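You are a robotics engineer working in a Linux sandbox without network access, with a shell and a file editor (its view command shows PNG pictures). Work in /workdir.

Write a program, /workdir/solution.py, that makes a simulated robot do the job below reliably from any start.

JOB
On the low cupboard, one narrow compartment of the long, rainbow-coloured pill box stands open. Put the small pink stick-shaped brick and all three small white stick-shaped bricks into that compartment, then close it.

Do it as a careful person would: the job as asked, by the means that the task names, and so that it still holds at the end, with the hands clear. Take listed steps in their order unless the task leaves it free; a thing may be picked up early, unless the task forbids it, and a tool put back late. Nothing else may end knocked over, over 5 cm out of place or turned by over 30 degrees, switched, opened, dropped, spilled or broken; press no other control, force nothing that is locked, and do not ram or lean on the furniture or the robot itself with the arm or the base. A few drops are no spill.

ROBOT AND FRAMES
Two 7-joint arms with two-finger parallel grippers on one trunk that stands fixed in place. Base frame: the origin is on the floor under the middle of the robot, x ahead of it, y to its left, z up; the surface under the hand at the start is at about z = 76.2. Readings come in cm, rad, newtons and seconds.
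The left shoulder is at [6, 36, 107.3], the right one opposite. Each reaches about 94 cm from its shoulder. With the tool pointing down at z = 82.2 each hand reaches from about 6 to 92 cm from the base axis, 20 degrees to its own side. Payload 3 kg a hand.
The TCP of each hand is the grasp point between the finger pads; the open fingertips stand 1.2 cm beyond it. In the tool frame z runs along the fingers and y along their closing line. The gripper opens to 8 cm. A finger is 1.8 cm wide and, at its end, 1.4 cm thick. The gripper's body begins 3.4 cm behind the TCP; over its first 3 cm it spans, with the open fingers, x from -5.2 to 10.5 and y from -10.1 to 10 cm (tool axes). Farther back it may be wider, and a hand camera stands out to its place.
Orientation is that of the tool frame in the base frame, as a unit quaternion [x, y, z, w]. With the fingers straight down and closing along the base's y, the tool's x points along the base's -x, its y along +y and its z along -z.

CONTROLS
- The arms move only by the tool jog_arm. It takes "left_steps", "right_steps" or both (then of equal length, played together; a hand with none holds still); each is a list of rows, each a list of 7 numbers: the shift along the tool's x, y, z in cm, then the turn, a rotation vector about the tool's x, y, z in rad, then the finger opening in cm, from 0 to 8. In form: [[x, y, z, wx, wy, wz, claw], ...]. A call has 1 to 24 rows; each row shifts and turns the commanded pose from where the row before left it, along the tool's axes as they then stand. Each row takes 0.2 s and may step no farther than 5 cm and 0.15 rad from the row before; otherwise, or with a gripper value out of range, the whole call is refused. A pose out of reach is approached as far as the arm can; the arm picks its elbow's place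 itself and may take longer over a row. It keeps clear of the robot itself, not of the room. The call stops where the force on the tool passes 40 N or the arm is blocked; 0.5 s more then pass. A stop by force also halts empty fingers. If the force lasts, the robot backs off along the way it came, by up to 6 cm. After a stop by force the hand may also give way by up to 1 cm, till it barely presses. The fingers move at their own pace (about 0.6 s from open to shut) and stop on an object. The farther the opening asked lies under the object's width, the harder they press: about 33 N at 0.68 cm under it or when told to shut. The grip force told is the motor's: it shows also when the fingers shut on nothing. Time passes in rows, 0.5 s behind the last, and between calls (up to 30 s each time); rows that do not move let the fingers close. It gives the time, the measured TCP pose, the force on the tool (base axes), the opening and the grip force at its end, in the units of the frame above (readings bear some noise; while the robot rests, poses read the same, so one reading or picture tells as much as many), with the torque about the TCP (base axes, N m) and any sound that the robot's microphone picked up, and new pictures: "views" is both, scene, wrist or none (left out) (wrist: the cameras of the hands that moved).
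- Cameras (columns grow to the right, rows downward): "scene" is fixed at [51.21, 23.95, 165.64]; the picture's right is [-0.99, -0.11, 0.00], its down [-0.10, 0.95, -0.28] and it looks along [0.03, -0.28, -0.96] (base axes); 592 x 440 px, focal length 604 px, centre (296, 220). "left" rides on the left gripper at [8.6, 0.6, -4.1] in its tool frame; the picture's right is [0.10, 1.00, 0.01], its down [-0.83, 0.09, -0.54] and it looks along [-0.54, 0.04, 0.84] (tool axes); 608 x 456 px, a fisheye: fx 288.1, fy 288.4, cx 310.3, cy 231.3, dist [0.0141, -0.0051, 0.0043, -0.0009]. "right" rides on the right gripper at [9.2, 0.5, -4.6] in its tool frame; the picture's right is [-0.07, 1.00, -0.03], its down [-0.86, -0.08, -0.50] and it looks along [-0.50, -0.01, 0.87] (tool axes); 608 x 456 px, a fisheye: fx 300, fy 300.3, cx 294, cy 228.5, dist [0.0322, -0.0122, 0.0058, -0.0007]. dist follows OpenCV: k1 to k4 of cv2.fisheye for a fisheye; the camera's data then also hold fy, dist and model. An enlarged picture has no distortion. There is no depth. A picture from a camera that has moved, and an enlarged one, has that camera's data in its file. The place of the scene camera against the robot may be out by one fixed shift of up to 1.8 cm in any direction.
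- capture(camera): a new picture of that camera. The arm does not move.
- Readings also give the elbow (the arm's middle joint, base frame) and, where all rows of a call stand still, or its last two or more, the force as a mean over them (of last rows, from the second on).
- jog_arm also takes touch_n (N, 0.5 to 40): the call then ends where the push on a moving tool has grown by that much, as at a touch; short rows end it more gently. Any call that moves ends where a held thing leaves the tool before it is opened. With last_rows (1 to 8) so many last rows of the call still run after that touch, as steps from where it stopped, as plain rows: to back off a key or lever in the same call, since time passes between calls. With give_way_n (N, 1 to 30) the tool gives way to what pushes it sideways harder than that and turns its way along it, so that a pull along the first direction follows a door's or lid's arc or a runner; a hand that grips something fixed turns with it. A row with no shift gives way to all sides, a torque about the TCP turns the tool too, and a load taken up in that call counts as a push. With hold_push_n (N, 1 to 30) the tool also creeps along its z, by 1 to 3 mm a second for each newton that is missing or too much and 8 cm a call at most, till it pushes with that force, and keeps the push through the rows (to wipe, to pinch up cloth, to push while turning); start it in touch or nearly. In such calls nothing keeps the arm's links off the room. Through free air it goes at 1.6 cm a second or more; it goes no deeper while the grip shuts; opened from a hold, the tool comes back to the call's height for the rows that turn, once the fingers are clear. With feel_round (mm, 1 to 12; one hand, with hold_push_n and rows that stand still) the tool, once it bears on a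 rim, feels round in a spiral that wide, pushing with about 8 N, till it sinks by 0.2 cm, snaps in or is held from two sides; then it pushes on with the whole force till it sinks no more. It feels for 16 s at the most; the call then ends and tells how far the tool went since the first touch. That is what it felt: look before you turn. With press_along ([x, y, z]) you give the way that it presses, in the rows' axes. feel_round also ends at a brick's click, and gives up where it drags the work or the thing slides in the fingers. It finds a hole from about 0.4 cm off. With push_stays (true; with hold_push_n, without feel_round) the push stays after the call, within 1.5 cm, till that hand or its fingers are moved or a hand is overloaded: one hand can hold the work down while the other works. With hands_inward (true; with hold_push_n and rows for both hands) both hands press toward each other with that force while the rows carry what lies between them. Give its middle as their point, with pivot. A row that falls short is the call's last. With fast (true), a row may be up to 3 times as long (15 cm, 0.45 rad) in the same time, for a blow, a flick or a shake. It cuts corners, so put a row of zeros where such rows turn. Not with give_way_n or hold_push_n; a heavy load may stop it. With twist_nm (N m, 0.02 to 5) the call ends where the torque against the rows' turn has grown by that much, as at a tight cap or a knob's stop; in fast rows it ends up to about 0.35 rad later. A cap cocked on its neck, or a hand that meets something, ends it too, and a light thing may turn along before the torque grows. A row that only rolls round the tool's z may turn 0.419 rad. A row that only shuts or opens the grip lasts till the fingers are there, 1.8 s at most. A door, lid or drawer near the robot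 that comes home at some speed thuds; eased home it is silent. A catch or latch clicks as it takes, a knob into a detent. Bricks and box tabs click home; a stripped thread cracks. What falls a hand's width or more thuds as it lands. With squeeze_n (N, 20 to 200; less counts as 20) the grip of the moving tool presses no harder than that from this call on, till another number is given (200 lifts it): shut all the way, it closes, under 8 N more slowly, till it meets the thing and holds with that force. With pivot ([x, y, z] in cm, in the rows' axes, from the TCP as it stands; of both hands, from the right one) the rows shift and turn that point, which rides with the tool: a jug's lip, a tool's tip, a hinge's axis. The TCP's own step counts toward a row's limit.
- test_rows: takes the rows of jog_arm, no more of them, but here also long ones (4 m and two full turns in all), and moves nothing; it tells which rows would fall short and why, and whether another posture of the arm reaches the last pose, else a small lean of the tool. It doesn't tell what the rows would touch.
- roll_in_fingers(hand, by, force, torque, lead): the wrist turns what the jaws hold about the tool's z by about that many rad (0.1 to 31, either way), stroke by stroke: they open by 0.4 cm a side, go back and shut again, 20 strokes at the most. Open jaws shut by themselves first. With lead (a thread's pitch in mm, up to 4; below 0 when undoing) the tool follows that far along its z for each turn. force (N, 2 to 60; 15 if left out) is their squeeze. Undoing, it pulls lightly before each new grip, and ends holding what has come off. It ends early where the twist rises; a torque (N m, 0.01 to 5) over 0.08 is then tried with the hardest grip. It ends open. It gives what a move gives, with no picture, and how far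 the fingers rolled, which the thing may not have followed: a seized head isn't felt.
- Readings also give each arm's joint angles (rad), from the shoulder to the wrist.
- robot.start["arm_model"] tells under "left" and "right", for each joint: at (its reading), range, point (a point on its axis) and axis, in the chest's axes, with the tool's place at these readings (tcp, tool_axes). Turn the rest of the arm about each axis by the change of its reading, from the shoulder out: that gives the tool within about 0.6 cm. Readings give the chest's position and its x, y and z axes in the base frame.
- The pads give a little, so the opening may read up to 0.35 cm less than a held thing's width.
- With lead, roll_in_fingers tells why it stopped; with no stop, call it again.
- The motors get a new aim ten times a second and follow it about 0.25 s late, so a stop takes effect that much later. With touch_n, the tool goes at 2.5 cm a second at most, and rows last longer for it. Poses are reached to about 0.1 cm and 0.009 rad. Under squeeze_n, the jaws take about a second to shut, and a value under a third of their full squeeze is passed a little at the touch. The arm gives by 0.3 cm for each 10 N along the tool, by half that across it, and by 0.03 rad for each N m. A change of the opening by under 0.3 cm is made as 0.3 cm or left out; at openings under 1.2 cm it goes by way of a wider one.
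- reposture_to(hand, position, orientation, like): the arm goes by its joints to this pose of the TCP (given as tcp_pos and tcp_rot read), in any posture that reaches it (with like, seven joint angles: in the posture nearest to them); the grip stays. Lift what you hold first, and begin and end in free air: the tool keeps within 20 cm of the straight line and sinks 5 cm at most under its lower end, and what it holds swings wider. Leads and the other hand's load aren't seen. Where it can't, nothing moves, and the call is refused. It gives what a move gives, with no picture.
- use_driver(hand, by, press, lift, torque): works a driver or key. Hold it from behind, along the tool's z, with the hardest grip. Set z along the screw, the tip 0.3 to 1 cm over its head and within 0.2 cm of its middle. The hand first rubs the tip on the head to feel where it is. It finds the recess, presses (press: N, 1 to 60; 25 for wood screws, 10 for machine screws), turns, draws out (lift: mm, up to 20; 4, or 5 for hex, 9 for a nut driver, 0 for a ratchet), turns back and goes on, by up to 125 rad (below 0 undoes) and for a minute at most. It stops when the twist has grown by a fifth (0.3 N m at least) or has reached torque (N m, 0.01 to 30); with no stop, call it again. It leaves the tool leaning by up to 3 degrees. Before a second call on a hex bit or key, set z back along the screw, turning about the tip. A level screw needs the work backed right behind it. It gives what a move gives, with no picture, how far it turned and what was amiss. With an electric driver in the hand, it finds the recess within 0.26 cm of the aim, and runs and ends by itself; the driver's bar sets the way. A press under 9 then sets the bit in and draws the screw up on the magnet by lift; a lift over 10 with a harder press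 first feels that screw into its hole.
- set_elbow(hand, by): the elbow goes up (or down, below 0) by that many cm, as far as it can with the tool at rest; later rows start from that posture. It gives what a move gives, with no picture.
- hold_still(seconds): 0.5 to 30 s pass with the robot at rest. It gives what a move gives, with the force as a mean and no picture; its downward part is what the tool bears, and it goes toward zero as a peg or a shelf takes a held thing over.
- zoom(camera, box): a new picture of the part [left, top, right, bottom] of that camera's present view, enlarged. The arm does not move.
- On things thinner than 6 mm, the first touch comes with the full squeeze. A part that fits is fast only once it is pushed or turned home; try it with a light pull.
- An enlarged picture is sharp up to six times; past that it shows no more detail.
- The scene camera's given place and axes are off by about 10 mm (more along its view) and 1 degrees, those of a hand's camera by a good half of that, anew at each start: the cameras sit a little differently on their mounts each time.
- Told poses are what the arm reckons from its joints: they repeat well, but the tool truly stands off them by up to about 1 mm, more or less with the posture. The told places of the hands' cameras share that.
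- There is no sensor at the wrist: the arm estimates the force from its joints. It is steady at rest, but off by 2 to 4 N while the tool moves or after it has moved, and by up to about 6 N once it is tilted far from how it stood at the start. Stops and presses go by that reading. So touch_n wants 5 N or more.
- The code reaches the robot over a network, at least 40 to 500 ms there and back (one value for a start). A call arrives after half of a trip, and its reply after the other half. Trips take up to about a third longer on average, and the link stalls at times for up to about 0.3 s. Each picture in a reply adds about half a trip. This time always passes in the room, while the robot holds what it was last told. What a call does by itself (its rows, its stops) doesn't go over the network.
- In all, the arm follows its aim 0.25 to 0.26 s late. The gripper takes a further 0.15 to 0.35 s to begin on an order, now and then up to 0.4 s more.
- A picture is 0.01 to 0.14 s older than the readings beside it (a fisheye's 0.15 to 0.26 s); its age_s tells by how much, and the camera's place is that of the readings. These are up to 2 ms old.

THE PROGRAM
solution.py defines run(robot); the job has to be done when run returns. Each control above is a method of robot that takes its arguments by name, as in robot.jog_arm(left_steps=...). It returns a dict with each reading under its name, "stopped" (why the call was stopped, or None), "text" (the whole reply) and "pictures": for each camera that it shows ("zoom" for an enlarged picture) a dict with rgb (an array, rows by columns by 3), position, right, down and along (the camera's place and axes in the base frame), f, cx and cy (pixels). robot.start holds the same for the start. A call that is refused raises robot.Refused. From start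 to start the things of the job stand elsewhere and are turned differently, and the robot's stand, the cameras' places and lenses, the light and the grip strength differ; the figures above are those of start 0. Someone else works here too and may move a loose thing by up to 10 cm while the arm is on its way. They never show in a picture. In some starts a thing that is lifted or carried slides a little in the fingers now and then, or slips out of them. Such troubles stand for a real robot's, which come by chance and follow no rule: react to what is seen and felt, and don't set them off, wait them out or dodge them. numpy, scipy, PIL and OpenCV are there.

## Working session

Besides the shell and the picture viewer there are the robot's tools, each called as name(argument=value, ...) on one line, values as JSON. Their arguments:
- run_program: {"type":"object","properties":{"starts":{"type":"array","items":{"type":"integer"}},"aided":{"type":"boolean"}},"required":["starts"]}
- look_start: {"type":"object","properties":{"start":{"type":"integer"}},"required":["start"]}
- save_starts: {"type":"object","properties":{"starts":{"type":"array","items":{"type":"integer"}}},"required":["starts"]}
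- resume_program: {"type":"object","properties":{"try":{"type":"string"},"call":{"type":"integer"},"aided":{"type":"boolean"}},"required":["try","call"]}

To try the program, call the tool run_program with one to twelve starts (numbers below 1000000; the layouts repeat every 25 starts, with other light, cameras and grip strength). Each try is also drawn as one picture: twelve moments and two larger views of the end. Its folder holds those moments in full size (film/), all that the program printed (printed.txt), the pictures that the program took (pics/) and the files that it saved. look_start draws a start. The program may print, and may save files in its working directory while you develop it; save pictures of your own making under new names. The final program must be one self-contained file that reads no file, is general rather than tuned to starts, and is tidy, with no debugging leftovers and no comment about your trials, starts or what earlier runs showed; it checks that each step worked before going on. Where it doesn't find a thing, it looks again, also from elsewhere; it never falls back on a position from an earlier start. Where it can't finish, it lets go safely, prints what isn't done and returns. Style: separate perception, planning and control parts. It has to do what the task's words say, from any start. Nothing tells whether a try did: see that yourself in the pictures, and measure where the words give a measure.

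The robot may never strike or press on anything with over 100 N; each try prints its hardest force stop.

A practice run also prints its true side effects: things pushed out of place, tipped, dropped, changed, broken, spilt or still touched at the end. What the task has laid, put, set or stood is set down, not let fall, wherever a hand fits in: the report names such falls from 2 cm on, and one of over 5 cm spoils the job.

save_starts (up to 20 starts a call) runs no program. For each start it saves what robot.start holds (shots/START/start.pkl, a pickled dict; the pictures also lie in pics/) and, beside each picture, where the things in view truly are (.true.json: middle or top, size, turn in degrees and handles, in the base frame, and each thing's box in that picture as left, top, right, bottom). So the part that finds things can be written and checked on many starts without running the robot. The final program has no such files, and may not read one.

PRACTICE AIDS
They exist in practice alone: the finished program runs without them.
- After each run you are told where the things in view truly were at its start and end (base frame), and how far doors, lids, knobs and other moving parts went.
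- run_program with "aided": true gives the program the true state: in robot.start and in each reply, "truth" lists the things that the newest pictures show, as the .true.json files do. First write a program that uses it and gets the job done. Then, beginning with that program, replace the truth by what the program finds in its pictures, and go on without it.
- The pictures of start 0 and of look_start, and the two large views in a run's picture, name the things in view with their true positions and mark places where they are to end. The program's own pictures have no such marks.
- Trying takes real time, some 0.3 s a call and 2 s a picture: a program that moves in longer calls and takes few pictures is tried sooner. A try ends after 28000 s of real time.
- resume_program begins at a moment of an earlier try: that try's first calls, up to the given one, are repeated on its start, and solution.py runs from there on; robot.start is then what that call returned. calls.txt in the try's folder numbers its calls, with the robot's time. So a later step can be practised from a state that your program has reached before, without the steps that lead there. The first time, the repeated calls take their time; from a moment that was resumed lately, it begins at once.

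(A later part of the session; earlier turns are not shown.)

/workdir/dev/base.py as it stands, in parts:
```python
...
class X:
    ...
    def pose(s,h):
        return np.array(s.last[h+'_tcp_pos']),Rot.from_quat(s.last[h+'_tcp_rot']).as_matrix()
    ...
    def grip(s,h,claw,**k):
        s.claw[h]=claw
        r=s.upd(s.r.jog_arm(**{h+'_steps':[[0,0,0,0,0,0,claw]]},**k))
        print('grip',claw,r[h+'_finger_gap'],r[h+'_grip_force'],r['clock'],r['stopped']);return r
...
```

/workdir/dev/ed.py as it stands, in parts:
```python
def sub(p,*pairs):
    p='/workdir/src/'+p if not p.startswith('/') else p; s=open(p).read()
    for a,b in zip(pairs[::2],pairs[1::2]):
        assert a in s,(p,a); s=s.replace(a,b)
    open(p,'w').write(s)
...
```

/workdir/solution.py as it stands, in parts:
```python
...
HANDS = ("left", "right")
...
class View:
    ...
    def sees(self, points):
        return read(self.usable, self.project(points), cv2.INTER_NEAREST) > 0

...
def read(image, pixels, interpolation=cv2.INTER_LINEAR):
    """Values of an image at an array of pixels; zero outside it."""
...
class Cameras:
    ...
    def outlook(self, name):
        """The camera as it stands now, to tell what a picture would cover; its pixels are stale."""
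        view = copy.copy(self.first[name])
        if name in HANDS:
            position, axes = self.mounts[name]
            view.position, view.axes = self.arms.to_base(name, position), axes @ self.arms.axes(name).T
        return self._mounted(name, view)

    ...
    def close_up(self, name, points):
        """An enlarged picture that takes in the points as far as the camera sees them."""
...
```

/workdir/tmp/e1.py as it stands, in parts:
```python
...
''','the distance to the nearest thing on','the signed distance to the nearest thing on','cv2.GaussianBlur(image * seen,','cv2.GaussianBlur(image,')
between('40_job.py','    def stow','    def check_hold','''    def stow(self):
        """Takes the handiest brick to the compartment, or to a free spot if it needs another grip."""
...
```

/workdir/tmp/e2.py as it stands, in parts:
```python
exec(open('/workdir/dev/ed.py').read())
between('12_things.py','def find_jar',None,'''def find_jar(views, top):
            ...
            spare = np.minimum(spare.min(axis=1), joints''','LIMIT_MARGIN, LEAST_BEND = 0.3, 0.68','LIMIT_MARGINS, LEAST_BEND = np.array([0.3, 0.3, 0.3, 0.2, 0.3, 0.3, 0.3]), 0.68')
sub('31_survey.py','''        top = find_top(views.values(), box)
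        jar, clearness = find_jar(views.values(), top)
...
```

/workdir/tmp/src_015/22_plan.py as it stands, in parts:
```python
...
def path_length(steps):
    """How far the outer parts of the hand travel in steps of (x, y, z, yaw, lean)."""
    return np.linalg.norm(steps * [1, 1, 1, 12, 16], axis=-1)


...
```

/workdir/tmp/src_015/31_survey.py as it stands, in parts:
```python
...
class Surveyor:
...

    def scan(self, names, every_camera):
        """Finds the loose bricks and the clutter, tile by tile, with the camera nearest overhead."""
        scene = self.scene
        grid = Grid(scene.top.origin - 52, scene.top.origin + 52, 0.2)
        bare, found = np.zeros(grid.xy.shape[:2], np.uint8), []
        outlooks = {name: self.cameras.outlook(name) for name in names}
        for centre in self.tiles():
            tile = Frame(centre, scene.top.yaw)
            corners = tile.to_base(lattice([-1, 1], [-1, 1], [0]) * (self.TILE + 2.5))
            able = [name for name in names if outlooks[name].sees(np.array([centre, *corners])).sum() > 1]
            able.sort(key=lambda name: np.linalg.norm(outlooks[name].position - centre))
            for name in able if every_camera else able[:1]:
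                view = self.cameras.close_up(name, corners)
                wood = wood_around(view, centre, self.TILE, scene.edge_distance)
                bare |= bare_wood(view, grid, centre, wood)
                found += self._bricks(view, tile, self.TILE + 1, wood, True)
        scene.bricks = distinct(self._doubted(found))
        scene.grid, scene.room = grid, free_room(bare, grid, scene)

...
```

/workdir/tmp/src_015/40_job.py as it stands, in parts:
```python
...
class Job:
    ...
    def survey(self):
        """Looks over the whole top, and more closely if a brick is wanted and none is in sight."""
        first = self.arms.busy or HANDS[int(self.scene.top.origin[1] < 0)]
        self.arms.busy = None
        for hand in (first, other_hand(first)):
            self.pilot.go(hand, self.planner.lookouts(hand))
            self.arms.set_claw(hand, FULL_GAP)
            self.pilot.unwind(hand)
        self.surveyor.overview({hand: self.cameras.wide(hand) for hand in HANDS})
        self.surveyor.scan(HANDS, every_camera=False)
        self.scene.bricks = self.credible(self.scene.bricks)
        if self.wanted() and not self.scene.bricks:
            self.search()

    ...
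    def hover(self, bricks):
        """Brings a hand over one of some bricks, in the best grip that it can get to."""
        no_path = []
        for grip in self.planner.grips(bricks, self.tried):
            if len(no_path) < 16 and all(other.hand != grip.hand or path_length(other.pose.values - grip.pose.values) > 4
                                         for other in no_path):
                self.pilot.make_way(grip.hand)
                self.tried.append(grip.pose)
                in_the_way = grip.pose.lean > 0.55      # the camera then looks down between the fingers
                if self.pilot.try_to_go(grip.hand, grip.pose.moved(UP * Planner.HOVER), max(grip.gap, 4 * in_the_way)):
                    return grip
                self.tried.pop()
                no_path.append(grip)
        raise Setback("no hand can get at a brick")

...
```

```bash
cd /workdir && python - <<'EOF'
exec(open('dev/ed.py').read())
sub('31_survey.py',
'''    def scan(self, names, every_camera):
        """Finds the loose bricks and the clutter, tile by tile, with the camera nearest overhead."""''',
'''    def scan(self):
        """Finds the loose bricks and the clutter, tile by tile, with the nearer hand camera."""''',
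'''        outlooks = {name: self.cameras.outlook(name) for name in names}''',
'''        outlooks = {hand: self.cameras.outlook(hand) for hand in HANDS}''',
'''            able = [name for name in names if outlooks[name].sees(np.array([centre, *corners])).sum() > 1]
            able.sort(key=lambda name: np.linalg.norm(outlooks[name].position - centre))
            for name in able if every_camera else able[:1]:
                view = self.cameras.close_up(name, corners)
''',
'''            able = [hand for hand in HANDS if outlooks[hand].sees(np.array([centre, *corners])).sum() > 1]
            if able:
                nearer = min(able, key=lambda hand: np.linalg.norm(outlooks[hand].position - centre))
                view = self.cameras.close_up(nearer, corners)
''')
sub('40_job.py','self.surveyor.scan(HANDS, every_camera=False)','self.surveyor.scan()',
'''            if len(no_path) < 16 and all(other.hand != grip.hand or path_length(other.pose.values - grip.pose.values) > 4
                                         for other in no_path):''',
'''            if len(no_path) < 16 and all(path_length(other.pose.values - grip.pose.values) > 4
                                         for other in no_path if other.hand == grip.hand):''')
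EOF
python dev/build.py final; awk 'length>120' solution.py; cat src/21_scene.py src/22_plan.py
```

```text
1804 lines
# ======================================================================================
# Planning: the room for the arm
# ======================================================================================

def block_distance(local, low, high):
    """Signed distance of points from an axis-parallel block."""
    beyond = np.maximum(low - local, local - high)
    return np.linalg.norm(np.maximum(beyond, 0), axis=-1) + np.minimum(beyond.max(axis=-1), 0)


def lid_axes(angle):
    """Across the lid, from its hinge to its tab, and out of its upper face; in the box's frame."""
    cos, sin = np.cos(angle), np.sin(angle)
    return np.array([[1.0, 0.0, 0.0], [0.0, -cos, sin], [0.0, sin, cos]])


@dataclass
class Scene:
    """What is known of the things on the cupboard."""
    top: Frame
    box: Frame
    compartment: int
    jar: np.ndarray = None
    lid_angle: float = LID_WIDE_OPEN
    bricks: list = field(default_factory=list)
    grid: Grid = None
    room: np.ndarray = None     # on the grid: distance to the nearest thing that is not bare wood

    @property
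    def height(self):
        return self.top.origin[2]

    @property
    def opening(self):
        """The box's frame, moved to the middle of the open compartment."""
        return replace(self.box, origin=self.box.to_base([lid_x(self.compartment), 0, 0]))

    def lies_on_top(self, frame):
        """Whether something lies on the cupboard top itself, not on another thing."""
        return frame.origin[2] < self.height + 1.0

    def box_corners(self):
        return self.box.to_base(lattice([-9.3, 9.3], [-2.2, 2.2], [0, RIM_HEIGHT]))

    def edge_distance(self, points):
        return (np.array(TOP_SIZE) / 2 - np.abs(self.top.to_local(points)[..., :2])).min(axis=-1)

    def box_distance(self, points):
        return block_distance(self.box.to_local(points), [-9.25, -2.4, -9], [9.25, 2.15, LID_TOP])

    def lid_distance(self, points):
        local = (self.opening.to_local(points) - HINGE) @ lid_axes(self.lid_angle).T
        return block_distance(local, [-1.25, 0, -0.15], [1.25, LID_LENGTH, 0.15])

    def tall_distance(self, points):
        """Distance from the jar and the wall, with room for switches and door handles on the wall."""
        x, y, z = np.moveaxis(self.top.to_local(points), -1, 0)
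        fittings = np.maximum(2 * ramp(z, 32, 42), 9 * ramp(np.abs(y) - TOP_SIZE[1] / 2, -5, 20))
        distance = TOP_SIZE[0] / 2 + WALL_GAP - fittings - x
        if self.jar is not None:
            local = np.stack([np.linalg.norm((points - self.jar)[..., :2], axis=-1), z], axis=-1)
            distance = np.minimum(distance, block_distance(local, -99, [JAR_RADIUS + 0.4, JAR_HEIGHT]))
        return distance

    def low_distance(self, points, but=None):
        """Distance from the things that lie on the cupboard, but for one brick."""
        above = points[..., 2] - self.height - CLUTTER_HEIGHT
        room = read(self.room, self.grid.cells(points))
        distance = np.minimum(block_distance(np.stack([room, above], axis=-1), -99, 0), self.box_distance(points))
        for brick in self.bricks:
            if brick is not but:
                size = np.array([BRICK_LENGTH / 2, BRICK_WIDTH / 2, BRICK_HEIGHT])
                distance = np.minimum(distance, block_distance(brick.frame.to_local(points), -size, size))
        return distance

    def clearance(self, centres, radii, at_work):
        """The least gap between an arm's balls and the things, for each posture.

        A hand at work may go down among the low things; on its way it has to stay above them all.
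        """
        fingers = np.arange(len(radii)) < len(finger_balls(0))
        height = centres[..., 2] - self.height
        if at_work:
            distance = np.where(fingers, np.inf, np.minimum(self.low_distance(centres), height) + 0.4)
        else:
            distance = height - np.where(fingers, LID_TOP - 1, LID_TOP)
        distance = np.minimum(distance, self.lid_distance(centres) + 0.4)
        return (np.minimum(distance, self.tall_distance(centres)) - radii).min(axis=-1)


# ======================================================================================
# Planning: paths, grips, and where to let go
# ======================================================================================

def path_length(steps):
    """How far the outer parts of the hand travel in steps of (x, y, z, yaw, lean)."""
    return np.linalg.norm(steps * [1, 1, 1, 12, 16], axis=-1)


def route_length(waypoints):
    return path_length(np.diff(waypoints, axis=0)).sum()


def spaced(waypoints, count):
    """Evenly spaced poses along waypoints, the first one left out."""
    along = np.concatenate([[0], np.cumsum(path_length(np.diff(waypoints, axis=0)) + 1e-9)])
    wanted = np.linspace(0, along[-1], count + 1)[1:]
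    return np.stack([np.interp(wanted, along, column) for column in np.transpose(waypoints)], axis=1)


def tip_depth(lean):
    """How far the lowest edge of the fingertips lies under the TCP."""
    return FINGERTIP * np.cos(lean) + FINGER_HALF_WIDTH * abs(np.sin(lean))


def pinch_pose(point, yaw, lean):
    """The pose whose fingertips reach down to a point with the lowest part of their pads."""
    pad = tool_axes(yaw, lean) @ [-0.55 * np.clip(lean / 0.4, -1, 1), 0, FINGERTIP - 0.2]
    return Pose(at_height(point - pad, point[2] + tip_depth(lean)), yaw, lean)


def carried(pose, old, new):
    """A pose that was planned for a thing's old frame, shifted and turned along to its new one."""
    turn = wrap(new.yaw - old.yaw, np.pi)
    position = new.origin + turned(turn) @ (pose.position - old.origin)
    return Pose(at_height(position, pose.position[2]), pose.yaw + turn, pose.lean)


def windings(yaw, period=np.pi):
    """The equivalents of a heading that a wrist may be able to turn to."""
    return np.arange(wrap(yaw - period / 2 + 1.6, period) + period / 2 - 1.6, 2 * np.pi + 1.6, period)


@dataclass(frozen=True)
class Grip:
    hand: str
    pose: Pose              # with the fingertips down on what the brick lies on
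    gap: float
    skew: float             # of the brick against the pads; a small one is pressed straight
    direct: bool            # whether the brick can go into the box without another grip
    brick: Brick


class Planner:
    """Chooses poses and paths; it reads the scene and the arms' state and moves nothing."""

    LEANS = np.radians([0, 7, -7, 14, -14, 21, -21, 28, 35, 42, 49])
    SKEWS = np.radians([0, 10, -10, 20, -20, 30, -30, 50, -50, 60, -60, 70, -70, 80, -80, 90])
    SELF_RIGHTING = np.radians(35)
    HOVER = 3.7             # height of the fingertips while they look at a brick or carry it
    OVER_LID, OVER_JAR = 10.0, JAR_HEIGHT + 4.5
    LEAST_CLEARANCE, GOOD_CLEARANCE = 0.3, 2.0

    def __init__(self, arms, scene):
        self.arms, self.scene = arms, scene

    def clearance(self, hand, joints, gap, at_work=False, with_other=False):
        centres, radii = self.arms.models[hand].shape(joints, gap)
        lifts = np.linspace(0, self.HOVER, 3) if at_work else [0]
        least = np.min([self.scene.clearance(centres + lift * UP, radii, at_work) for lift in lifts], axis=0)
        if with_other:
            other = other_hand(hand)
            others, sizes = self.arms.models[other].shape(self.arms.joints(other)[None], FULL_GAP)
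            mine, theirs = radii > 2, sizes > 2
            for centre, size in zip(others[0, theirs], sizes[theirs]):
                gaps = np.linalg.norm(centres[:, mine] - centre, axis=2) - radii[mine] - size - 4
                least = np.minimum(least, gaps.min(axis=1))
        return least

    def _ahead(self, hand):
        """A pose in the middle of a hand's range, from which the wrist winds either way."""
        return np.array([48, 20 if hand == "left" else -20, self.scene.height + self.OVER_JAR, np.pi, 0])

    def effort(self, hand, poses, gap, at_work=True):
        """What it costs a hand to take up each of some poses; infinite where it cannot."""
        goals = np.array([pose.values for pose in poses])
        start = self.arms.aim[hand].values
        ahead = np.tile(self._ahead(hand), (len(goals), 1))
        shares = np.linspace(0, 1, 7)[1:, None]
        paths = np.concatenate([start + (ahead - start)[:, None] * shares,
                                ahead[:, None] + (goals - ahead)[:, None] * shares,
                                goals[:, None], goals[:, None]], axis=1)
        postures, spare = self.arms.models[hand].follow(self.arms.joints(hand), paths)
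        clearance, spare = np.zeros(len(goals)), spare[:, -1]
        if (spare > 0).any():
            clearance[spare > 0] = self.clearance(hand, postures[spare > 0, -1], gap, at_work)
        cost = (2.0 * np.maximum(self.GOOD_CLEARANCE - clearance, 0) ** 2 + 20.0 * np.maximum(0.8 - clearance, 0)
                + 25.0 * np.maximum(0.45 - spare, 0) ** 2 + 0.01 * path_length(goals - start))
        return np.where(clearance > self.LEAST_CLEARANCE, cost, np.inf)

    def route(self, hand, goal, gap, carrying=False):
        """Waypoints from the hand's pose to the goal that keep the arm clear, or None."""
        start, end = self.arms.aim[hand].values, goal.values
        margin, best = self.LEAST_CLEARANCE - 0.2, None
        for routes in self._routes(hand, start, end, carrying):
            if carrying:
                routes.sort(key=self._carrying_cost)
            for batch in filter(None, (routes[:1], routes[1:40], routes[40:])):
                count = int(max(route_length(way) for way in batch) / 1.3) + 3
                paths = np.array([[start, *spaced(way, count)] for way in batch])
                postures, spare = self.arms.models[hand].follow(self.arms.joints(hand), paths)
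                for index in np.flatnonzero(spare.min(axis=1) > min(spare[0, 0], 0) - 0.03):
                    left = self._margin(hand, paths[index], postures[index], spare[index], gap)
                    if left > margin:
                        margin, best = left, [Pose.of(values) for values in batch[index][1:]]
                    if margin == np.inf:
                        return best
            if carrying and margin > 1.0:
                break
        return best

    def _margin(self, hand, path, postures, spare, gap):
        """The room that is left where a path is tighter than its ends need; infinite if it is nowhere."""
        clearance = self.clearance(hand, postures, gap, with_other=True)
        from_ends = np.minimum(path_length(path - path[0]) / 8 + clearance[0],
                               path_length(path - path[-1]) / 8 + clearance[-1])
        cramped = spare.min() < min(spare[0], spare[-1], 0.2) - 0.03
        return clearance[clearance < np.minimum(from_ends - 0.15, 1.6)].min(
            initial=0.6 + 6 * max(spare.min(), 0) if cramped else np.inf)

    def _carrying_cost(self, way):
        """Over bare wood is the best way, since a brick that slips there can be picked up again."""
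        points = at_height(spaced(way, 50), self.scene.height)
        room = np.minimum(self.scene.low_distance(points), self.scene.edge_distance(points) - 2)
        return route_length(way) * (1 + 6 * np.mean(room < 1.0))

    def _routes(self, hand, start, end, carrying):
        """Groups of waypoint lists to try, the lowest group and its shortest list first."""
        def over(height, vias):
            return [np.array([start, *([*via[:2], height, *via[3:]] for via in (start, *stops, end)), end])
                    for stops in vias]

        span, vias = np.arange(-18, 19, 4.5), [()]
        for middle in (start + end) / 2 + lattice(span, span, [0], [0], [0]):
            if not carrying or self.scene.edge_distance(middle[:3]) > 2:
                vias += [(middle,), ([*middle[:3], *start[3:]], [*middle[:3], *end[3:]])]
        low = max(start[2], end[2])
        heights = sorted({max(low, self.scene.height + rise) for rise in (self.OVER_LID, self.OVER_JAR)})
        if carrying:
            heights.insert(0, low)
        elif path_length(end - start) < 8:
            yield [np.array([start, end])]
        for height in heights:
            yield sorted(over(height, vias), key=route_length)
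        yield [np.array([start, end]), *over(heights[-1], [(self._ahead(hand),)])]

    def wandering(self, hand):
        """How far an arm's joints have wandered from the posture that it would take up directly."""
        model = self.arms.models[hand]
        path = spaced([self.arms.first_aim[hand].values, self.arms.aim[hand].values], 20)
        postures, spare = model.follow(model.rest, path[None])
        return (self.arms.joints(hand) - postures[0, -1]) * (spare[0, -1] > 0)

    def easier_posture(self, hand):
        """A step back from a posture that has wandered, with the tool in place; None if there is none."""
        joints, wandering = self.arms.joints(hand), self.wandering(hand)
        guess = joints - wandering / max(np.abs(wandering).max() / 0.5, 1)
        postures, spare = self.arms.models[hand].follow(guess, np.tile(self.arms.aim[hand].values, (1, 2, 1)))
        sweep = np.linspace(joints, postures[0, -1], 7)
        clear = self.clearance(hand, sweep, self.arms.gap(hand), with_other=True).min() > self.GOOD_CLEARANCE
        return sweep[-1] if clear and spare[0, -1] > 0 and np.abs(sweep[-1] - joints).max() > 0.2 else None

    def _drop_poses(self, lean, across=0.0):
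        point = self.scene.opening.to_base([across, 0, LID_TOP])
        return [pinch_pose(point, yaw, lean) for yaw in windings(self.scene.box.yaw + np.pi / 2)]

    def _drop_effort(self, hand, poses):
        behind_lid = [np.sin(pose.yaw - self.scene.box.yaw) > 0 for pose in poses]
        both = self.effort(hand, poses + [self.before_box(pose) for pose in poses], RELEASE_GAP)
        return both.reshape(2, -1).max(axis=0) + 1.5 * np.array(behind_lid)

    def before_box(self, drop):
        """Where the hand stops to look: over the front of the compartment, its camera not too low."""
        upright = replace(drop, lean=max(drop.lean, -0.13))
        return upright.moved(turned(self.scene.box.yaw) @ [0, -2.0, self.HOVER - LID_TOP])

    def drops(self, hand, lean, across):
        """Poses that hold a brick over the compartment, the best first."""
        poses = self._drop_poses(lean, across)
        return ranked(poses, self._drop_effort(hand, poses))

    def _drop_costs(self, hand):
        """For each lean, the least cost of bringing a brick that is held so over the compartment."""
        poses = [pose for lean in self.LEANS for pose in self._drop_poses(lean)]
        return self._drop_effort(hand, poses).reshape(len(self.LEANS), -1).min(axis=1)

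    def _hidden(self, brick, poses):
        """The share of a brick that other things hide from the camera of a hand hovering over each pose."""
        eyes = np.array([pose.to_base(HAND_CAMERA) for pose in poses]) + UP * self.HOVER
        spots = brick.frame.to_base(lattice([-1.2, -0.4, 0.4, 1.2], [0], [BRICK_BODY]))
        rays = spots + (eyes[:, None] - spots) * np.linspace(0.05, 0.3, 6)[:, None, None, None]
        return (self.scene.low_distance(rays, brick) < 0).any(axis=0).mean(axis=1)

    def _pinches(self, brick, skew):
        """Poses for taking a brick at a skew, each with the opening and the cost that its room gives."""
        cos, sin = np.cos(skew), abs(np.sin(skew))
        width = min((BRICK_WIDTH + 2.0 * sin) / max(cos, 0.1), BRICK_LENGTH * sin + BRICK_WIDTH * cos)
        centred = [pinch_pose(brick.frame.origin, yaw, lean)
                   for lean in self.LEANS for yaw in windings(brick.frame.yaw - skew)]
        offsets = (0.0,) if abs(skew) < self.SELF_RIGHTING else (0.0, -0.5 * sin ** 4, 0.5 * sin ** 4)
        choices, hidden = [], self._hidden(brick, centred)
        for offset, play in itertools.product(offsets, (0.9, 0.6)):
            poses = [pose.moved(offset * heading(pose.yaw)) for pose in centred]
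            corners = finger_corners(width + play)
            room = self.scene.low_distance(np.array([pose.to_base(corners) for pose in poses]), brick).min(axis=1)
            costs = (7.0 * np.maximum(0.8 - room, 0) ** 2 + 20 * (room < 0.1)
                     + 2 * abs(offset) + 2 * (0.9 - play) + 6 * hidden)
            choices.append([(pose, width + play, cost) for pose, cost in zip(poses, costs)])
        return [min(choice, key=lambda option: option[2]) for choice in zip(*choices)]

    def grips(self, bricks, failed):
        """Ways to take one of some bricks, the best first; those like a failed one come late."""
        drop_costs = {hand: dict(zip(self.LEANS, self._drop_costs(hand))) for hand in HANDS}
        grips, costs = [], []
        for skew, brick in itertools.product(self.SKEWS, bricks):
            straightens = abs(skew) < self.SELF_RIGHTING
            skew_cost = 4 * abs(skew) if straightens else 2 + 6 * (np.pi / 2 - abs(skew))
            if min(costs, default=np.inf) < skew_cost + 5.0 * (not straightens):
                continue
            poses, gaps, room_costs = zip(*self._pinches(brick, skew))
            for hand in HANDS:
                relayed = 5.0 + min(*drop_costs[hand].values(), 4.0)
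                for pose, gap, cost in zip(poses, gaps, self.effort(hand, poses, max(gaps)) + room_costs):
                    onward = drop_costs[hand][pose.lean] + 3 * abs(pose.lean) if straightens else np.inf
                    failures = sum(np.linalg.norm(pose.position - old.position) < 1.5
                                   and abs(wrap(pose.yaw - old.yaw, np.pi)) < 0.3 for old in failed)
                    grips.append(Grip(hand, pose, gap, skew, onward < relayed, brick))
                    costs.append(cost + skew_cost + min(onward, relayed) + 3 * abs(pose.lean)
                                 + 1.0 * (hand != self.arms.busy) + 8.0 * failures)
        return ranked(grips, costs)

    def still_fits(self, grip, pose):
        """Whether a grip that is corrected to a pose stays near its plan, and as clear of the box."""
        planned, room = (self.scene.box_distance(at.to_base(finger_corners(grip.gap))).min()
                         for at in (grip.pose, pose))
        return path_length(pose.values - grip.pose.values) < 1.2 and room > min(planned - 0.15, 0.4)

    def relays(self, grip):
        """Poses to set a held brick down at so that it can be taken afresh, the best first."""
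        scene = self.scene
        spots = scene.top.to_base(lattice(np.arange(-16, 17, 2.5), np.arange(-40, 41, 2.5), [0]))
        room = np.minimum(scene.low_distance(spots), scene.edge_distance(spots))
        awkward = (0.03 * np.linalg.norm(spots - grip.pose.position, axis=1)
                   + 0.02 * np.linalg.norm(spots - scene.box.origin, axis=1) + np.maximum(5.5 - room, 0)
                   + 0.3 * np.maximum(14 - scene.tall_distance(spots), 0))
        chosen = [index for index in np.argsort(awkward) if room[index] > 3.5][:100]
        layings = [(index, yaw) for index in chosen for yaw in windings(0.0, np.pi / 6)]
        retake = np.full(len(layings), np.inf)
        for hand in HANDS:
            drop_costs = self._drop_costs(hand) + 6 * np.abs(self.LEANS)
            lean = self.LEANS[drop_costs.argmin()]
            for turn in {grip.skew, grip.skew - np.pi * np.sign(grip.skew)}:
                poses = [pinch_pose(spots[index], yaw + turn, lean) for index, yaw in layings]
                cost = self.effort(hand, poses, 2.0) + drop_costs.min() + 1.0 * (hand != grip.hand)
                retake = np.minimum(retake, cost)
        poses = [pinch_pose(spots[index], yaw, grip.pose.lean) for index, yaw in layings]
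        return ranked(poses, self.effort(grip.hand, poses, grip.gap) + retake + awkward[[i for i, _ in layings]])

    def lid_strokes(self, hand):
        """Lists of poses that swing the lid down with shut fingers, the best first."""
        strokes = [self.lid_stroke(yaw, lean) for lean in self.LEANS[:-2]
                   for yaw in windings(self.scene.box.yaw + np.pi / 2)]
        without_lid = Planner(self.arms, replace(self.scene, lid_angle=0.0))
        efforts = without_lid.effort(hand, [pose for stroke in strokes for pose in stroke], 0.0)
        costs = efforts.reshape(len(strokes), -1).max(axis=1) + [4 * abs(s[0].lean) for s in strokes]
        return list(zip(ranked(strokes, costs), np.sort(costs)))

    def lid_stroke(self, yaw, lean):
        """The fingers' front edge follows the lid round its hinge, so that it hardly rubs on it."""
        opening, axes = self.scene.opening, tool_axes(yaw, lean)
        facing = -np.sign(np.sin(yaw - opening.yaw))
        edge = axes @ [facing * FINGER_HALF_WIDTH, 0, FINGERTIP]
        upright = np.pi / 2 + facing * lean
        overlap = 1.1
        stroke = []
        for angle in np.linspace(self.scene.lid_angle, np.radians(14), 14):
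            along = lid_axes(angle)
            point = HINGE + LID_LENGTH * along[1] + 0.17 * along[2] - overlap * lid_axes(min(angle, upright))[1]
            stroke.append(Pose(opening.to_base(point) - edge, yaw, lean))
        lowest = opening.to_base([0, 0, LID_TOP])[2] + tip_depth(lean) + 0.6
        stroke = [pose.moved(UP * max(lowest - pose.position[2], 0)) for pose in stroke]
        behind = stroke[0].moved(turned(opening.yaw) @ [0, 1.0, 0])
        return [behind.moved(-3.5 * axes[:, 2]), behind, *stroke]

    def over_lid(self, pose):
        """The pose moved to where its camera has the box in view from above the open lid."""
        return pinch_pose(self.scene.opening.to_base([0, 1, 8.0]), pose.yaw, pose.lean)

    def viewpoints(self, target):
        """The hand that can best look down on a place from nearby, and its poses for that."""
        poses = [Pose(target + 24 * (np.sin(slant) * heading(yaw) + np.cos(slant) * UP)
                      - tool_axes(yaw, lean) @ HAND_CAMERA, yaw, lean)
                 for slant, lean in ((0.15, 0.0), (0.45, 0.0), (0.7, -0.25)) for yaw in windings(0.0, np.pi / 6)]
        oblique = 0.5 * (target[2] + 24 - np.array([pose.position[2] for pose in poses]))
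        costs = {hand: self.effort(hand, poses, FULL_GAP, at_work=False) + oblique for hand in HANDS}
        hand = min(HANDS, key=lambda name: costs[name].min())
        return hand, ranked(poses, costs[hand])

    def lookouts(self, hand):
        """Poses from which a hand's camera overlooks its half of the top, the best first."""
        top, side = self.scene.top, 1 if hand == "left" else -1
        options = lattice([-2, -8, -14, -20], [22, 28, 34, 16], [36, 30], [0, 0.5, 1])
        poses = [Pose(top.to_base([x, side * y, z]), np.pi + top.yaw * (1 - square)) for x, y, z, square in options]
        costs = self.effort(hand, poses, FULL_GAP, at_work=False) + np.abs(options - options[0]) @ [0.05, 0.1, 0.1, 1]
        return ranked(poses, costs)

    def parking(self, hand):
        """Poses near the hand's own shoulder where it is out of the other's way, the best first."""
        shoulder, side = self.arms.models[hand].points[0], 1 if hand == "left" else -1
        poses = [Pose(at_height(shoulder, self.scene.height + rise) + reach * heading(turn), np.pi + turn)
                 for reach, rise in ((39, 33), (28, 45)) for turn in side * np.radians([50, 30, 10])]
        distances = np.array([np.linalg.norm((pose.position - self.scene.box.origin)[:2]) for pose in poses])
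        return ranked(poses, self.effort(hand, poses, FULL_GAP, at_work=False) - 0.1 * np.minimum(distances, 55))


def ranked(options, costs):
    return [options[index] for index in np.argsort(costs) if np.isfinite(costs[index])]


def other_hand(hand):
    return HANDS[1 - HANDS.index(hand)]
```

run_program(starts=[437,463,489,515,541,567,593,619], aided=false)

```text
start 437: the program ran to its end; ended at 298 s after 157 calls; force stops 0; side effects: none; picture: runs/016_start437/film.png
truly, at the start (base frame, cm): four-stud brick middle [72.2, 18.3, 75.8], turned -151.0 degrees; parts box top [61.3, 14.4, 75.6], turned -88.0 degrees; four-stud brick middle [56.5, 18.4, 75.8], turned -106.0 degrees; four-stud brick middle [70.5, -16.9, 75.8], turned -115.0 degrees; four-stud brick middle [49.2, 17.0, 75.8], turned 91.0 degrees; flip middle [64.7, 14.5, 79.6], turned to 125.0 degrees (shut 0.0, open 125.0); lid middle [45.6, -17.5, 92.2], turned -90.0 degrees; glass storage jar middle [45.6, -17.5, 83.7], turned -90.0 degrees; flip middle [60.9, 22.2, 77.9], turned to -0.0 degrees (shut 0.0, open 125.0); flip middle [61.0, 19.6, 77.9], turned to -0.0 degrees (shut 0.0, open 125.0); flip middle [61.1, 17.0, 77.9], turned to -0.0 degrees (shut 0.0, open 125.0); square brick middle [70.5, -7.3, 76.2], turned 86.0 degrees; kitchen scale tare button middle [43.7, 40.1, 77.4], slid to -0.0 (shut 0.0, open 0.2); wide brick middle [69.1, 38.8, 76.2], turned 105.0 degrees; three-stud brick middle [73.3, -7.5, 76.2], turned 81.0 degrees; closed brick ring middle [70.6, 25.4, 75.8], turned -93.0 degrees
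truly, at the end (base frame, cm): four-stud brick middle [61.1, 15.1, 76.8], turned -177.0 degrees; parts box top [61.3, 14.4, 75.6], turned -88.0 degrees; four-stud brick middle [61.3, 14.3, 76.8], turned -177.0 degrees; four-stud brick middle [61.1, 13.8, 76.2], turned -178.0 degrees; four-stud brick middle [61.0, 15.0, 76.2], turned 3.0 degrees; flip middle [61.2, 14.4, 77.9], turned to -0.0 degrees (shut 0.0, open 125.0); lid middle [45.6, -17.5, 92.2], turned -90.0 degrees
truly, parts that move: flip turns from 0 (shut) to 125 (open) degrees: 125 at the start, -0 to 125 on the way, -0 at the end; flip turns from 0 (shut) to 125 (open) degrees: -0 at the start, -0 to -0 on the way, -0 at the end; flip turns from 0 (shut) to 125 (open) degrees: -0 at the start, -0 to -0 on the way, -0 at the end; flip turns from 0 (shut) to 125 (open) degrees: -0 at the start, -0 to -0 on the way, -0 at the end; kitchen scale tare button slides from 0 (shut) to 2 (open) mm: -0 at the start, -0 to -0 on the way, -0 at the end; flip turns from 0 (shut) to 125 (open) degrees: -0 at the start, -0 to -0 on the way, -0 at the end; flip turns from 0 (shut) to 125 (open) degrees: -0 at the start, -0 to -0 on the way, -0 at the end; flip turns from 0 (shut) to 125 (open) degrees: -0 at the start, -0 to -0 on the way, -0 at the end
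Looking again: a white brick is not where it was seen
The four bricks are in the compartment and its lid is shut.

start 463: the program ran to its end; ended at 222 s after 120 calls; force stops 0; side effects: none; picture: runs/016_start463/film.png
truly, at the start (base frame, cm): four-stud brick middle [38.2, -23.5, 77.2], turned -172.0 degrees; parts box top [48.3, -49.8, 77.1], turned -92.0 degrees; four-stud brick middle [43.0, -29.5, 77.2], turned 97.0 degrees; four-stud brick middle [61.7, -48.3, 77.2], turned -25.0 degrees; four-stud brick middle [42.1, -35.5, 77.2], turned 91.0 degrees; flip middle [51.7, -49.9, 81.0], turned to 125.0 degrees (shut 0.0, open 125.0); lid middle [49.7, -71.7, 93.7], turned -41.0 degrees; flip middle [48.1, -52.4, 79.4], turned to -0.0 degrees (shut 0.0, open 125.0); flip middle [48.0, -55.0, 79.4], turned to -0.0 degrees (shut 0.0, open 125.0); flip middle [47.9, -57.6, 79.4], turned to -0.0 degrees (shut 0.0, open 125.0); flip middle [48.3, -47.2, 79.4], turned to -0.0 degrees (shut 0.0, open 125.0); flip middle [48.3, -44.6, 79.4], turned to -0.0 degrees (shut 0.0, open 125.0); pill box middle [48.3, -49.8, 78.0], turned -92.0 degrees; kitchen scale middle [42.4, -4.6, 77.8], turned -78.0 degrees; flip middle [48.4, -42.0, 79.4], turned to -0.0 degrees (shut 0.0, open 125.0); kitchen scale tare button middle [35.1, -11.8, 78.9], slid to -0.0 (shut 0.0, open 0.2)
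truly, at the end (base frame, cm): four-stud brick middle [48.3, -50.4, 78.3], turned 169.0 degrees; parts box top [48.3, -49.8, 77.1], turned -92.0 degrees; four-stud brick middle [48.3, -50.4, 77.7], turned 10.0 degrees; four-stud brick middle [48.3, -49.3, 77.7], turned 8.0 degrees; four-stud brick middle [48.1, -49.0, 78.3], turned 176.0 degrees; flip middle [48.2, -49.8, 79.4], turned to -0.0 degrees (shut 0.0, open 125.0); lid middle [49.7, -71.7, 93.7], turned -41.0 degrees
truly, parts that move: flip turns from 0 (shut) to 125 (open) degrees: 125 at the start, -0 to 125 on the way, -0 at the end; flip turns from 0 (shut) to 125 (open) degrees: -0 at the start, -0 to -0 on the way, -0 at the end; flip turns from 0 (shut) to 125 (open) degrees: -0 at the start, -0 to -0 on the way, -0 at the end; flip turns from 0 (shut) to 125 (open) degrees: -0 at the start, -0 to -0 on the way, -0 at the end; flip turns from 0 (shut) to 125 (open) degrees: -0 at the start, -0 to -0 on the way, -0 at the end; flip turns from 0 (shut) to 125 (open) degrees: -0 at the start, -0 to -0 on the way, -0 at the end; flip turns from 0 (shut) to 125 (open) degrees: -0 at the start, -0 to -0 on the way, -0 at the end; kitchen scale tare button slides from 0 (shut) to 2 (open) mm: -0 at the start, -0 to -0 on the way, -0 at the end
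The four bricks are in the compartment and its lid is shut.

start 489: the program ran to its end; ended at 239 s after 136 calls; force stops 0; side effects: none; picture: runs/016_start489/film.png
truly, at the start (base frame, cm): four-stud brick middle [60.6, 11.2, 75.6], turned 169.0 degrees; parts box top [74.9, -5.7, 75.5], turned -70.0 degrees; four-stud brick middle [60.6, -3.2, 75.6], turned -88.0 degrees; four-stud brick middle [54.8, 2.4, 75.6], turned 83.0 degrees; four-stud brick middle [57.2, -1.6, 75.6], turned 135.0 degrees; flip middle [78.1, -4.5, 79.4], turned to 125.0 degrees (shut 0.0, open 125.0); closed brick ring middle [64.5, 17.7, 75.6], turned 7.0 degrees; wide brick middle [56.3, 27.8, 76.0], turned 149.0 degrees; three-stud brick middle [58.1, 29.7, 76.0], turned 121.0 degrees; wide brick middle [59.7, 31.3, 76.0], turned 142.0 degrees; square brick middle [55.3, 32.0, 76.0], turned 124.0 degrees; square brick middle [53.5, 30.5, 76.0], turned 126.0 degrees; sorting tray middle [55.4, 32.2, 76.4], turned 135.0 degrees; square brick middle [57.0, 33.9, 76.0], turned 122.0 degrees; brick roof slab middle [73.9, 10.3, 75.6], turned -78.0 degrees; wide brick middle [52.7, 34.9, 76.0], turned 139.0 degrees
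truly, at the end (base frame, cm): four-stud brick middle [74.9, -6.2, 76.7], turned -160.0 degrees; parts box top [74.9, -5.7, 75.5], turned -70.0 degrees; four-stud brick middle [75.2, -6.5, 76.1], turned -160.0 degrees; four-stud brick middle [74.5, -5.1, 76.0], turned 20.0 degrees; four-stud brick middle [74.7, -6.0, 76.1], turned -160.0 degrees; flip middle [74.8, -5.7, 77.8], turned to -0.0 degrees (shut 0.0, open 125.0)
truly, parts that move: flip turns from 0 (shut) to 125 (open) degrees: 125 at the start, -0 to 125 on the way, -0 at the end; kitchen scale tare button slides from 0 (shut) to 2 (open) mm: -0 at the start, -0 to -0 on the way, -0 at the end; flip turns from 0 (shut) to 125 (open) degrees: 125 at the start, 125 to 125 on the way, 125 at the end; flip turns from 0 (shut) to 125 (open) degrees: -0 at the start, -0 to -0 on the way, -0 at the end; flip turns from 0 (shut) to 125 (open) degrees: -0 at the start, -0 to -0 on the way, -0 at the end; flip turns from 0 (shut) to 125 (open) degrees: -0 at the start, -0 to -0 on the way, -0 at the end; flip turns from 0 (shut) to 125 (open) degrees: -0 at the start, -0 to -0 on the way, -0 at the end; flip turns from 0 (shut) to 125 (open) degrees: -0 at the start, -0 to -0 on the way, -0 at the end
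Looking again: a white brick is not where it was seen
The four bricks are in the compartment and its lid is shut.

start 515: the program ran to its end; ended at 231 s after 121 calls; force stops 0; side effects: none; picture: runs/016_start515/film.png
truly, at the start (base frame, cm): four-stud brick middle [55.8, 12.0, 75.5], turned 95.0 degrees; parts box top [68.7, 3.7, 75.4], turned 166.0 degrees; four-stud brick middle [78.2, -14.5, 75.5], turned -100.0 degrees; four-stud brick middle [77.1, -9.4, 75.5], turned -27.0 degrees; four-stud brick middle [57.3, -0.8, 75.5], turned 136.0 degrees; flip middle [67.9, 0.4, 79.3], turned to 125.0 degrees (shut 0.0, open 125.0); closed brick ring middle [67.4, 16.0, 75.5], turned -11.0 degrees; wide brick middle [56.1, 28.6, 75.9], turned 150.0 degrees; three-stud brick middle [57.9, 30.5, 75.9], turned 122.0 degrees; wide brick middle [59.4, 32.2, 75.9], turned 143.0 degrees; flip middle [61.2, 5.7, 77.6], turned to -0.0 degrees (shut 0.0, open 125.0); square brick middle [53.2, 31.2, 75.9], turned 126.0 degrees; square brick middle [55.1, 32.8, 75.9], turned 124.0 degrees; flip middle [63.7, 5.1, 77.6], turned to -0.0 degrees (shut 0.0, open 125.0); sorting tray middle [55.1, 33.0, 76.3], turned 136.0 degrees; square brick middle [56.7, 34.8, 75.9], turned 123.0 degrees
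truly, at the end (base frame, cm): four-stud brick middle [68.2, 4.0, 75.9], turned 76.0 degrees; parts box top [68.8, 3.7, 75.4], turned 166.0 degrees; four-stud brick middle [68.7, 3.9, 76.5], turned -114.0 degrees; four-stud brick middle [69.5, 3.5, 76.5], turned 71.0 degrees; four-stud brick middle [69.3, 3.6, 75.9], turned 62.0 degrees; flip middle [68.8, 3.8, 77.6], turned to -0.0 degrees (shut 0.0, open 125.0)
truly, parts that move: flip turns from 0 (shut) to 125 (open) degrees: 125 at the start, -0 to 125 on the way, -0 at the end; flip turns from 0 (shut) to 125 (open) degrees: -0 at the start, -0 to -0 on the way, -0 at the end; flip turns from 0 (shut) to 125 (open) degrees: -0 at the start, -0 to -0 on the way, -0 at the end; kitchen scale tare button slides from 0 (shut) to 2 (open) mm: -0 at the start, -0 to -0 on the way, -0 at the end; flip turns from 0 (shut) to 125 (open) degrees: -0 at the start, -0 to -0 on the way, -0 at the end; flip turns from 0 (shut) to 125 (open) degrees: -0 at the start, -0 to -0 on the way, -0 at the end; flip turns from 0 (shut) to 125 (open) degrees: -0 at the start, -0 to -0 on the way, -0 at the end; flip turns from 0 (shut) to 125 (open) degrees: -0 at the start, -0 to -0 on the way, -0 at the end
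The four bricks are in the compartment and its lid is shut.

start 541: the program ran to its end; ended at 248 s after 122 calls; force stops 0; side effects: none; picture: runs/016_start541/film.png
truly, at the start (base frame, cm): four-stud brick middle [62.5, -9.1, 75.9], turned -167.0 degrees; parts box top [72.9, 5.5, 75.8], turned -47.0 degrees; four-stud brick middle [55.6, 5.4, 75.9], turned 28.0 degrees; four-stud brick middle [78.0, -8.9, 75.9], turned 161.0 degrees; four-stud brick middle [63.4, -3.8, 75.9], turned 134.0 degrees; flip middle [75.4, 7.9, 79.7], turned to 125.0 degrees (shut 0.0, open 125.0); lid middle [91.2, -24.2, 92.3], turned -12.0 degrees; wide brick middle [58.1, 31.0, 76.3], turned 126.0 degrees; square brick middle [60.8, 28.3, 76.3], turned 124.0 degrees; wide brick middle [63.5, 25.6, 76.3], turned 147.0 degrees; wide brick middle [60.1, 32.8, 76.3], turned 138.0 degrees; square brick middle [62.6, 29.8, 76.3], turned 122.0 degrees; kitchen scale middle [46.1, 17.0, 76.5], turned -46.0 degrees; sorting tray middle [62.7, 30.0, 76.7], turned 134.0 degrees; three-stud brick middle [65.3, 27.4, 76.3], turned 120.0 degrees; four-stud brick middle [61.9, 34.5, 76.3], turned 133.0 degrees
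truly, at the end (base frame, cm): four-stud brick middle [73.0, 5.0, 76.3], turned -129.0 degrees; parts box top [72.9, 5.5, 75.8], turned -47.0 degrees; four-stud brick middle [72.4, 5.9, 76.3], turned 40.0 degrees; four-stud brick middle [73.0, 4.9, 76.9], turned -137.0 degrees; four-stud brick middle [72.5, 5.7, 76.9], turned -138.0 degrees; flip middle [72.8, 5.5, 78.0], turned to -0.0 degrees (shut 0.0, open 125.0)
truly, parts that move: flip turns from 0 (shut) to 125 (open) degrees: 125 at the start, -0 to 125 on the way, -0 at the end; flip turns from 0 (shut) to 125 (open) degrees: 125 at the start, -0 to 125 on the way, -0 at the end; flip turns from 0 (shut) to 125 (open) degrees: -0 at the start, -0 to -0 on the way, -0 at the end; flip turns from 0 (shut) to 125 (open) degrees: -0 at the start, -0 to -0 on the way, -0 at the end; flip turns from 0 (shut) to 125 (open) degrees: -0 at the start, -0 to -0 on the way, -0 at the end; flip turns from 0 (shut) to 125 (open) degrees: -0 at the start, -0 to -0 on the way, -0 at the end; flip turns from 0 (shut) to 125 (open) degrees: -0 at the start, -0 to -0 on the way, -0 at the end; kitchen scale tare button slides from 0 (shut) to 2 (open) mm: -0 at the start, -0 to -0 on the way, -0 at the end
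The four bricks are in the compartment and its lid is shut.

start 567: the program ran to its end; ended at 198 s after 100 calls; force stops 0; side effects: none; picture: runs/016_start567/film.png
truly, at the start (base frame, cm): four-stud brick middle [38.6, -28.0, 75.5], turned 60.0 degrees; parts box top [47.0, -36.1, 75.3], turned 68.0 degrees; four-stud brick middle [36.8, -46.3, 75.5], turned 170.0 degrees; four-stud brick middle [43.4, -51.5, 75.5], turned -20.0 degrees; four-stud brick middle [37.5, -35.3, 75.5], turned 88.0 degrees; flip middle [43.8, -34.8, 79.3], turned to 125.0 degrees (shut 0.0, open 125.0); lid middle [42.8, -72.3, 91.9], turned -86.0 degrees; flip middle [44.1, -43.4, 77.6], turned to -0.0 degrees (shut 0.0, open 125.0); flip middle [45.1, -41.0, 77.6], turned to -0.0 degrees (shut 0.0, open 125.0); glass storage jar middle [42.8, -72.3, 83.4], turned -86.0 degrees; kitchen scale middle [42.3, -4.3, 76.1], turned -97.0 degrees; flip middle [46.1, -38.6, 77.6], turned to -0.0 degrees (shut 0.0, open 125.0); wide brick middle [58.7, -7.1, 75.9], turned 80.0 degrees; square brick middle [58.6, -10.9, 75.9], turned 78.0 degrees; four-stud brick middle [57.7, -55.0, 75.9], turned 84.0 degrees; wide brick middle [61.3, -7.3, 75.9], turned 92.0 degrees
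truly, at the end (base frame, cm): four-stud brick middle [46.6, -36.2, 76.5], turned -30.0 degrees; parts box top [47.0, -36.1, 75.3], turned 68.0 degrees; four-stud brick middle [47.5, -35.7, 75.9], turned -23.0 degrees; four-stud brick middle [47.0, -36.5, 75.9], turned -14.0 degrees; four-stud brick middle [46.9, -35.4, 76.5], turned -27.0 degrees; flip middle [43.8, -34.8, 79.3], turned to 125.0 degrees (shut 0.0, open 125.0); flip middle [48.1, -33.8, 77.6], turned to -0.0 degrees (shut 0.0, open 125.0); flip middle [46.1, -38.6, 77.6], turned to -0.0 degrees (shut 0.0, open 125.0); pill box middle [47.0, -36.1, 76.3], turned 68.0 degrees; flip middle [49.1, -31.4, 77.6], turned to -0.0 degrees (shut 0.0, open 125.0); flip middle [45.1, -41.0, 77.6], turned to -0.0 degrees (shut 0.0, open 125.0); flip middle [50.0, -28.9, 77.6], turned to -0.0 degrees (shut 0.0, open 125.0); flip middle [44.1, -43.4, 77.6], turned to -0.0 degrees (shut 0.0, open 125.0); brick roof slab middle [57.7, -40.2, 75.5], turned -86.0 degrees; closed brick ring middle [59.1, -27.2, 75.5], turned -83.0 degrees; four-stud brick middle [57.7, -55.0, 75.9], turned 84.0 degrees
truly, parts that move: flip turns from 0 (shut) to 125 (open) degrees: 125 at the start, 125 to 125 on the way, 125 at the end; flip turns from 0 (shut) to 125 (open) degrees: -0 at the start, -0 to -0 on the way, -0 at the end; flip turns from 0 (shut) to 125 (open) degrees: -0 at the start, -0 to -0 on the way, -0 at the end; flip turns from 0 (shut) to 125 (open) degrees: -0 at the start, -0 to -0 on the way, -0 at the end; flip turns from 0 (shut) to 125 (open) degrees: -0 at the start, -0 to -0 on the way, -0 at the end; kitchen scale tare button slides from 0 (shut) to 2 (open) mm: -0 at the start, -0 to -0 on the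 way, -0 at the end; flip turns from 0 (shut) to 125 (open) degrees: -0 at the start, -0 to -0 on the way, -0 at the end; flip turns from 0 (shut) to 125 (open) degrees: -0 at the start, -0 to -0 on the way, -0 at the end
Looking again: there is no clear path for the right hand
Looking again: there is no clear path for the right hand
Looking again: there is no clear path for the right hand
Looking again: there is no clear path for the right hand
Looking again: there is no clear path for the right hand
Looking again: there is no clear path for the right hand
Looking again: there is no clear path for the right hand
Looking again: there is no clear path for the right hand
Looking again: there is no clear path for the right hand
Looking again: there is no clear path for the right hand
Looking again: there is no clear path for the right hand
Not done: the lid is not shut.

start 593: the program ran to its end; ended at 355 s after 199 calls; force stops 0; side effects: none; picture: runs/016_start593/film.png
truly, at the start (base frame, cm): four-stud brick middle [60.5, -17.2, 75.3], turned -21.0 degrees; parts box top [70.7, -10.5, 75.2], turned 141.0 degrees; four-stud brick middle [51.5, 11.0, 75.3], turned -118.0 degrees; four-stud brick middle [67.4, 4.9, 75.3], turned 160.0 degrees; four-stud brick middle [57.6, -2.8, 75.3], turned 129.0 degrees; flip middle [68.5, -13.2, 79.1], turned to 125.0 degrees (shut 0.0, open 125.0); lid middle [85.3, -32.5, 91.7], turned -35.0 degrees; wide brick middle [59.9, 26.5, 75.7], turned 143.0 degrees; glass storage jar middle [85.3, -32.5, 83.2], turned -35.0 degrees; three-stud brick middle [61.9, 28.1, 75.7], turned 115.0 degrees; square brick middle [57.4, 29.4, 75.7], turned 119.0 degrees; square brick middle [59.4, 30.7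, 75.7], turned 118.0 degrees; sorting tray middle [59.4, 31.0, 76.1], turned 129.0 degrees; wide brick middle [63.6, 29.6, 75.7], turned 136.0 degrees; wide brick middle [54.9, 32.3, 75.7], turned 122.0 degrees; square brick middle [61.3, 32.5, 75.7], turned 116.0 degrees
truly, at the end (base frame, cm): four-stud brick middle [70.2, -9.9, 75.7], turned 49.0 degrees; parts box top [70.8, -10.4, 75.2], turned 141.0 degrees; four-stud brick middle [70.4, -10.1, 76.9], turned 43.0 degrees; four-stud brick middle [71.2, -10.8, 75.7], turned -129.0 degrees; flip middle [70.8, -10.4, 77.4], turned to -0.0 degrees (shut 0.0, open 125.0)
truly, parts that move: flip turns from 0 (shut) to 125 (open) degrees: 125 at the start, -0 to 125 on the way, -0 at the end; flip turns from 0 (shut) to 125 (open) degrees: 125 at the start, 125 to 125 on the way, 125 at the end; flip turns from 0 (shut) to 125 (open) degrees: -0 at the start, -0 to -0 on the way, -0 at the end; flip turns from 0 (shut) to 125 (open) degrees: -0 at the start, -0 to -0 on the way, -0 at the end; flip turns from 0 (shut) to 125 (open) degrees: -0 at the start, -0 to -0 on the way, -0 at the end; flip turns from 0 (shut) to 125 (open) degrees: -0 at the start, -0 to -0 on the way, -0 at the end; flip turns from 0 (shut) to 125 (open) degrees: -0 at the start, -0 to -0 on the way, -0 at the end; kitchen scale tare button slides from 0 (shut) to 2 (open) mm: -0 at the start, -0 to -0 on the way, -0 at the end
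Looking again: the right hand stopped short: stopped in row 9 (right hand): the held thing left the tool; the commanded pose is now the measured one
Looking again: the right hand stopped short: stopped in row 5 (right hand): the held thing left the tool; the commanded pose is now the measured one
Looking again: the right hand stopped short: stopped in row 20 (right hand): the held thing left the tool; the commanded pose is now the measured one
The four bricks are in the compartment and its lid is shut.

start 619: the program ran to its end; ended at 453 s after 238 calls; force stops 0; side effects: none; picture: runs/016_start619/film.png
truly, at the start (base frame, cm): four-stud brick middle [61.5, -1.1, 75.4], turned -9.0 degrees; parts box top [63.7, -18.9, 75.3], turned -43.0 degrees; four-stud brick middle [51.6, -0.3, 75.4], turned 109.0 degrees; four-stud brick middle [71.3, -6.8, 75.4], turned -139.0 degrees; four-stud brick middle [57.0, -4.4, 75.4], turned 128.0 degrees; flip middle [66.0, -16.4, 79.2], turned to 125.0 degrees (shut 0.0, open 125.0); wide brick middle [59.9, 24.9, 75.8], turned 142.0 degrees; closed brick ring middle [66.6, 16.7, 75.4], turned -33.0 degrees; square brick middle [57.4, 27.9, 75.8], turned 118.0 degrees; three-stud brick middle [61.9, 26.5, 75.8], turned 114.0 degrees; kitchen scale middle [39.7, 18.4, 76.0], turned -71.0 degrees; square brick middle [59.4, 29.1, 75.8], turned 116.0 degrees; sorting tray middle [59.5, 29.3, 76.2], turned 128.0 degrees; wide brick middle [63.7, 27.9, 75.8], turned 135.0 degrees; wide brick middle [55.0, 30.8, 75.8], turned 121.0 degrees; square brick middle [61.4, 30.9, 75.8], turned 115.0 degrees
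truly, at the end (base frame, cm): four-stud brick middle [69.2, 5.1, 75.4], turned -10.0 degrees; parts box top [63.7, -18.9, 75.3], turned -43.0 degrees; four-stud brick middle [64.1, -19.4, 76.4], turned 45.0 degrees; four-stud brick middle [63.3, -18.5, 75.8], turned -133.0 degrees; four-stud brick middle [63.9, -19.4, 75.8], turned 53.0 degrees; flip middle [66.0, -16.4, 79.2], turned to 125.0 degrees (shut 0.0, open 125.0)
truly, parts that move: flip turns from 0 (shut) to 125 (open) degrees: 125 at the start, 125 to 125 on the way, 125 at the end; flip turns from 0 (shut) to 125 (open) degrees: 125 at the start, 125 to 125 on the way, 125 at the end; flip turns from 0 (shut) to 125 (open) degrees: -0 at the start, -0 to -0 on the way, -0 at the end; flip turns from 0 (shut) to 125 (open) degrees: -0 at the start, -0 to -0 on the way, -0 at the end; flip turns from 0 (shut) to 125 (open) degrees: -0 at the start, -0 to -0 on the way, -0 at the end; flip turns from 0 (shut) to 125 (open) degrees: -0 at the start, -0 to -0 on the way, -0 at the end; flip turns from 0 (shut) to 125 (open) degrees: -0 at the start, -0 to -0 on the way, -0 at the end; flip turns from 0 (shut) to 125 (open) degrees: -0 at the start, -0 to -0 on the way, -0 at the end
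Looking again: a pink brick is not where it was seen
Looking again: a pink brick is not where it was seen
Looking again: a pink brick is not where it was seen
Looking again: a pink brick is not where it was seen
Looking again: a pink brick is not where it was seen
Looking again: a pink brick is not where it was seen
Not done: a pink brick is not in the compartment; the lid is not shut.
```

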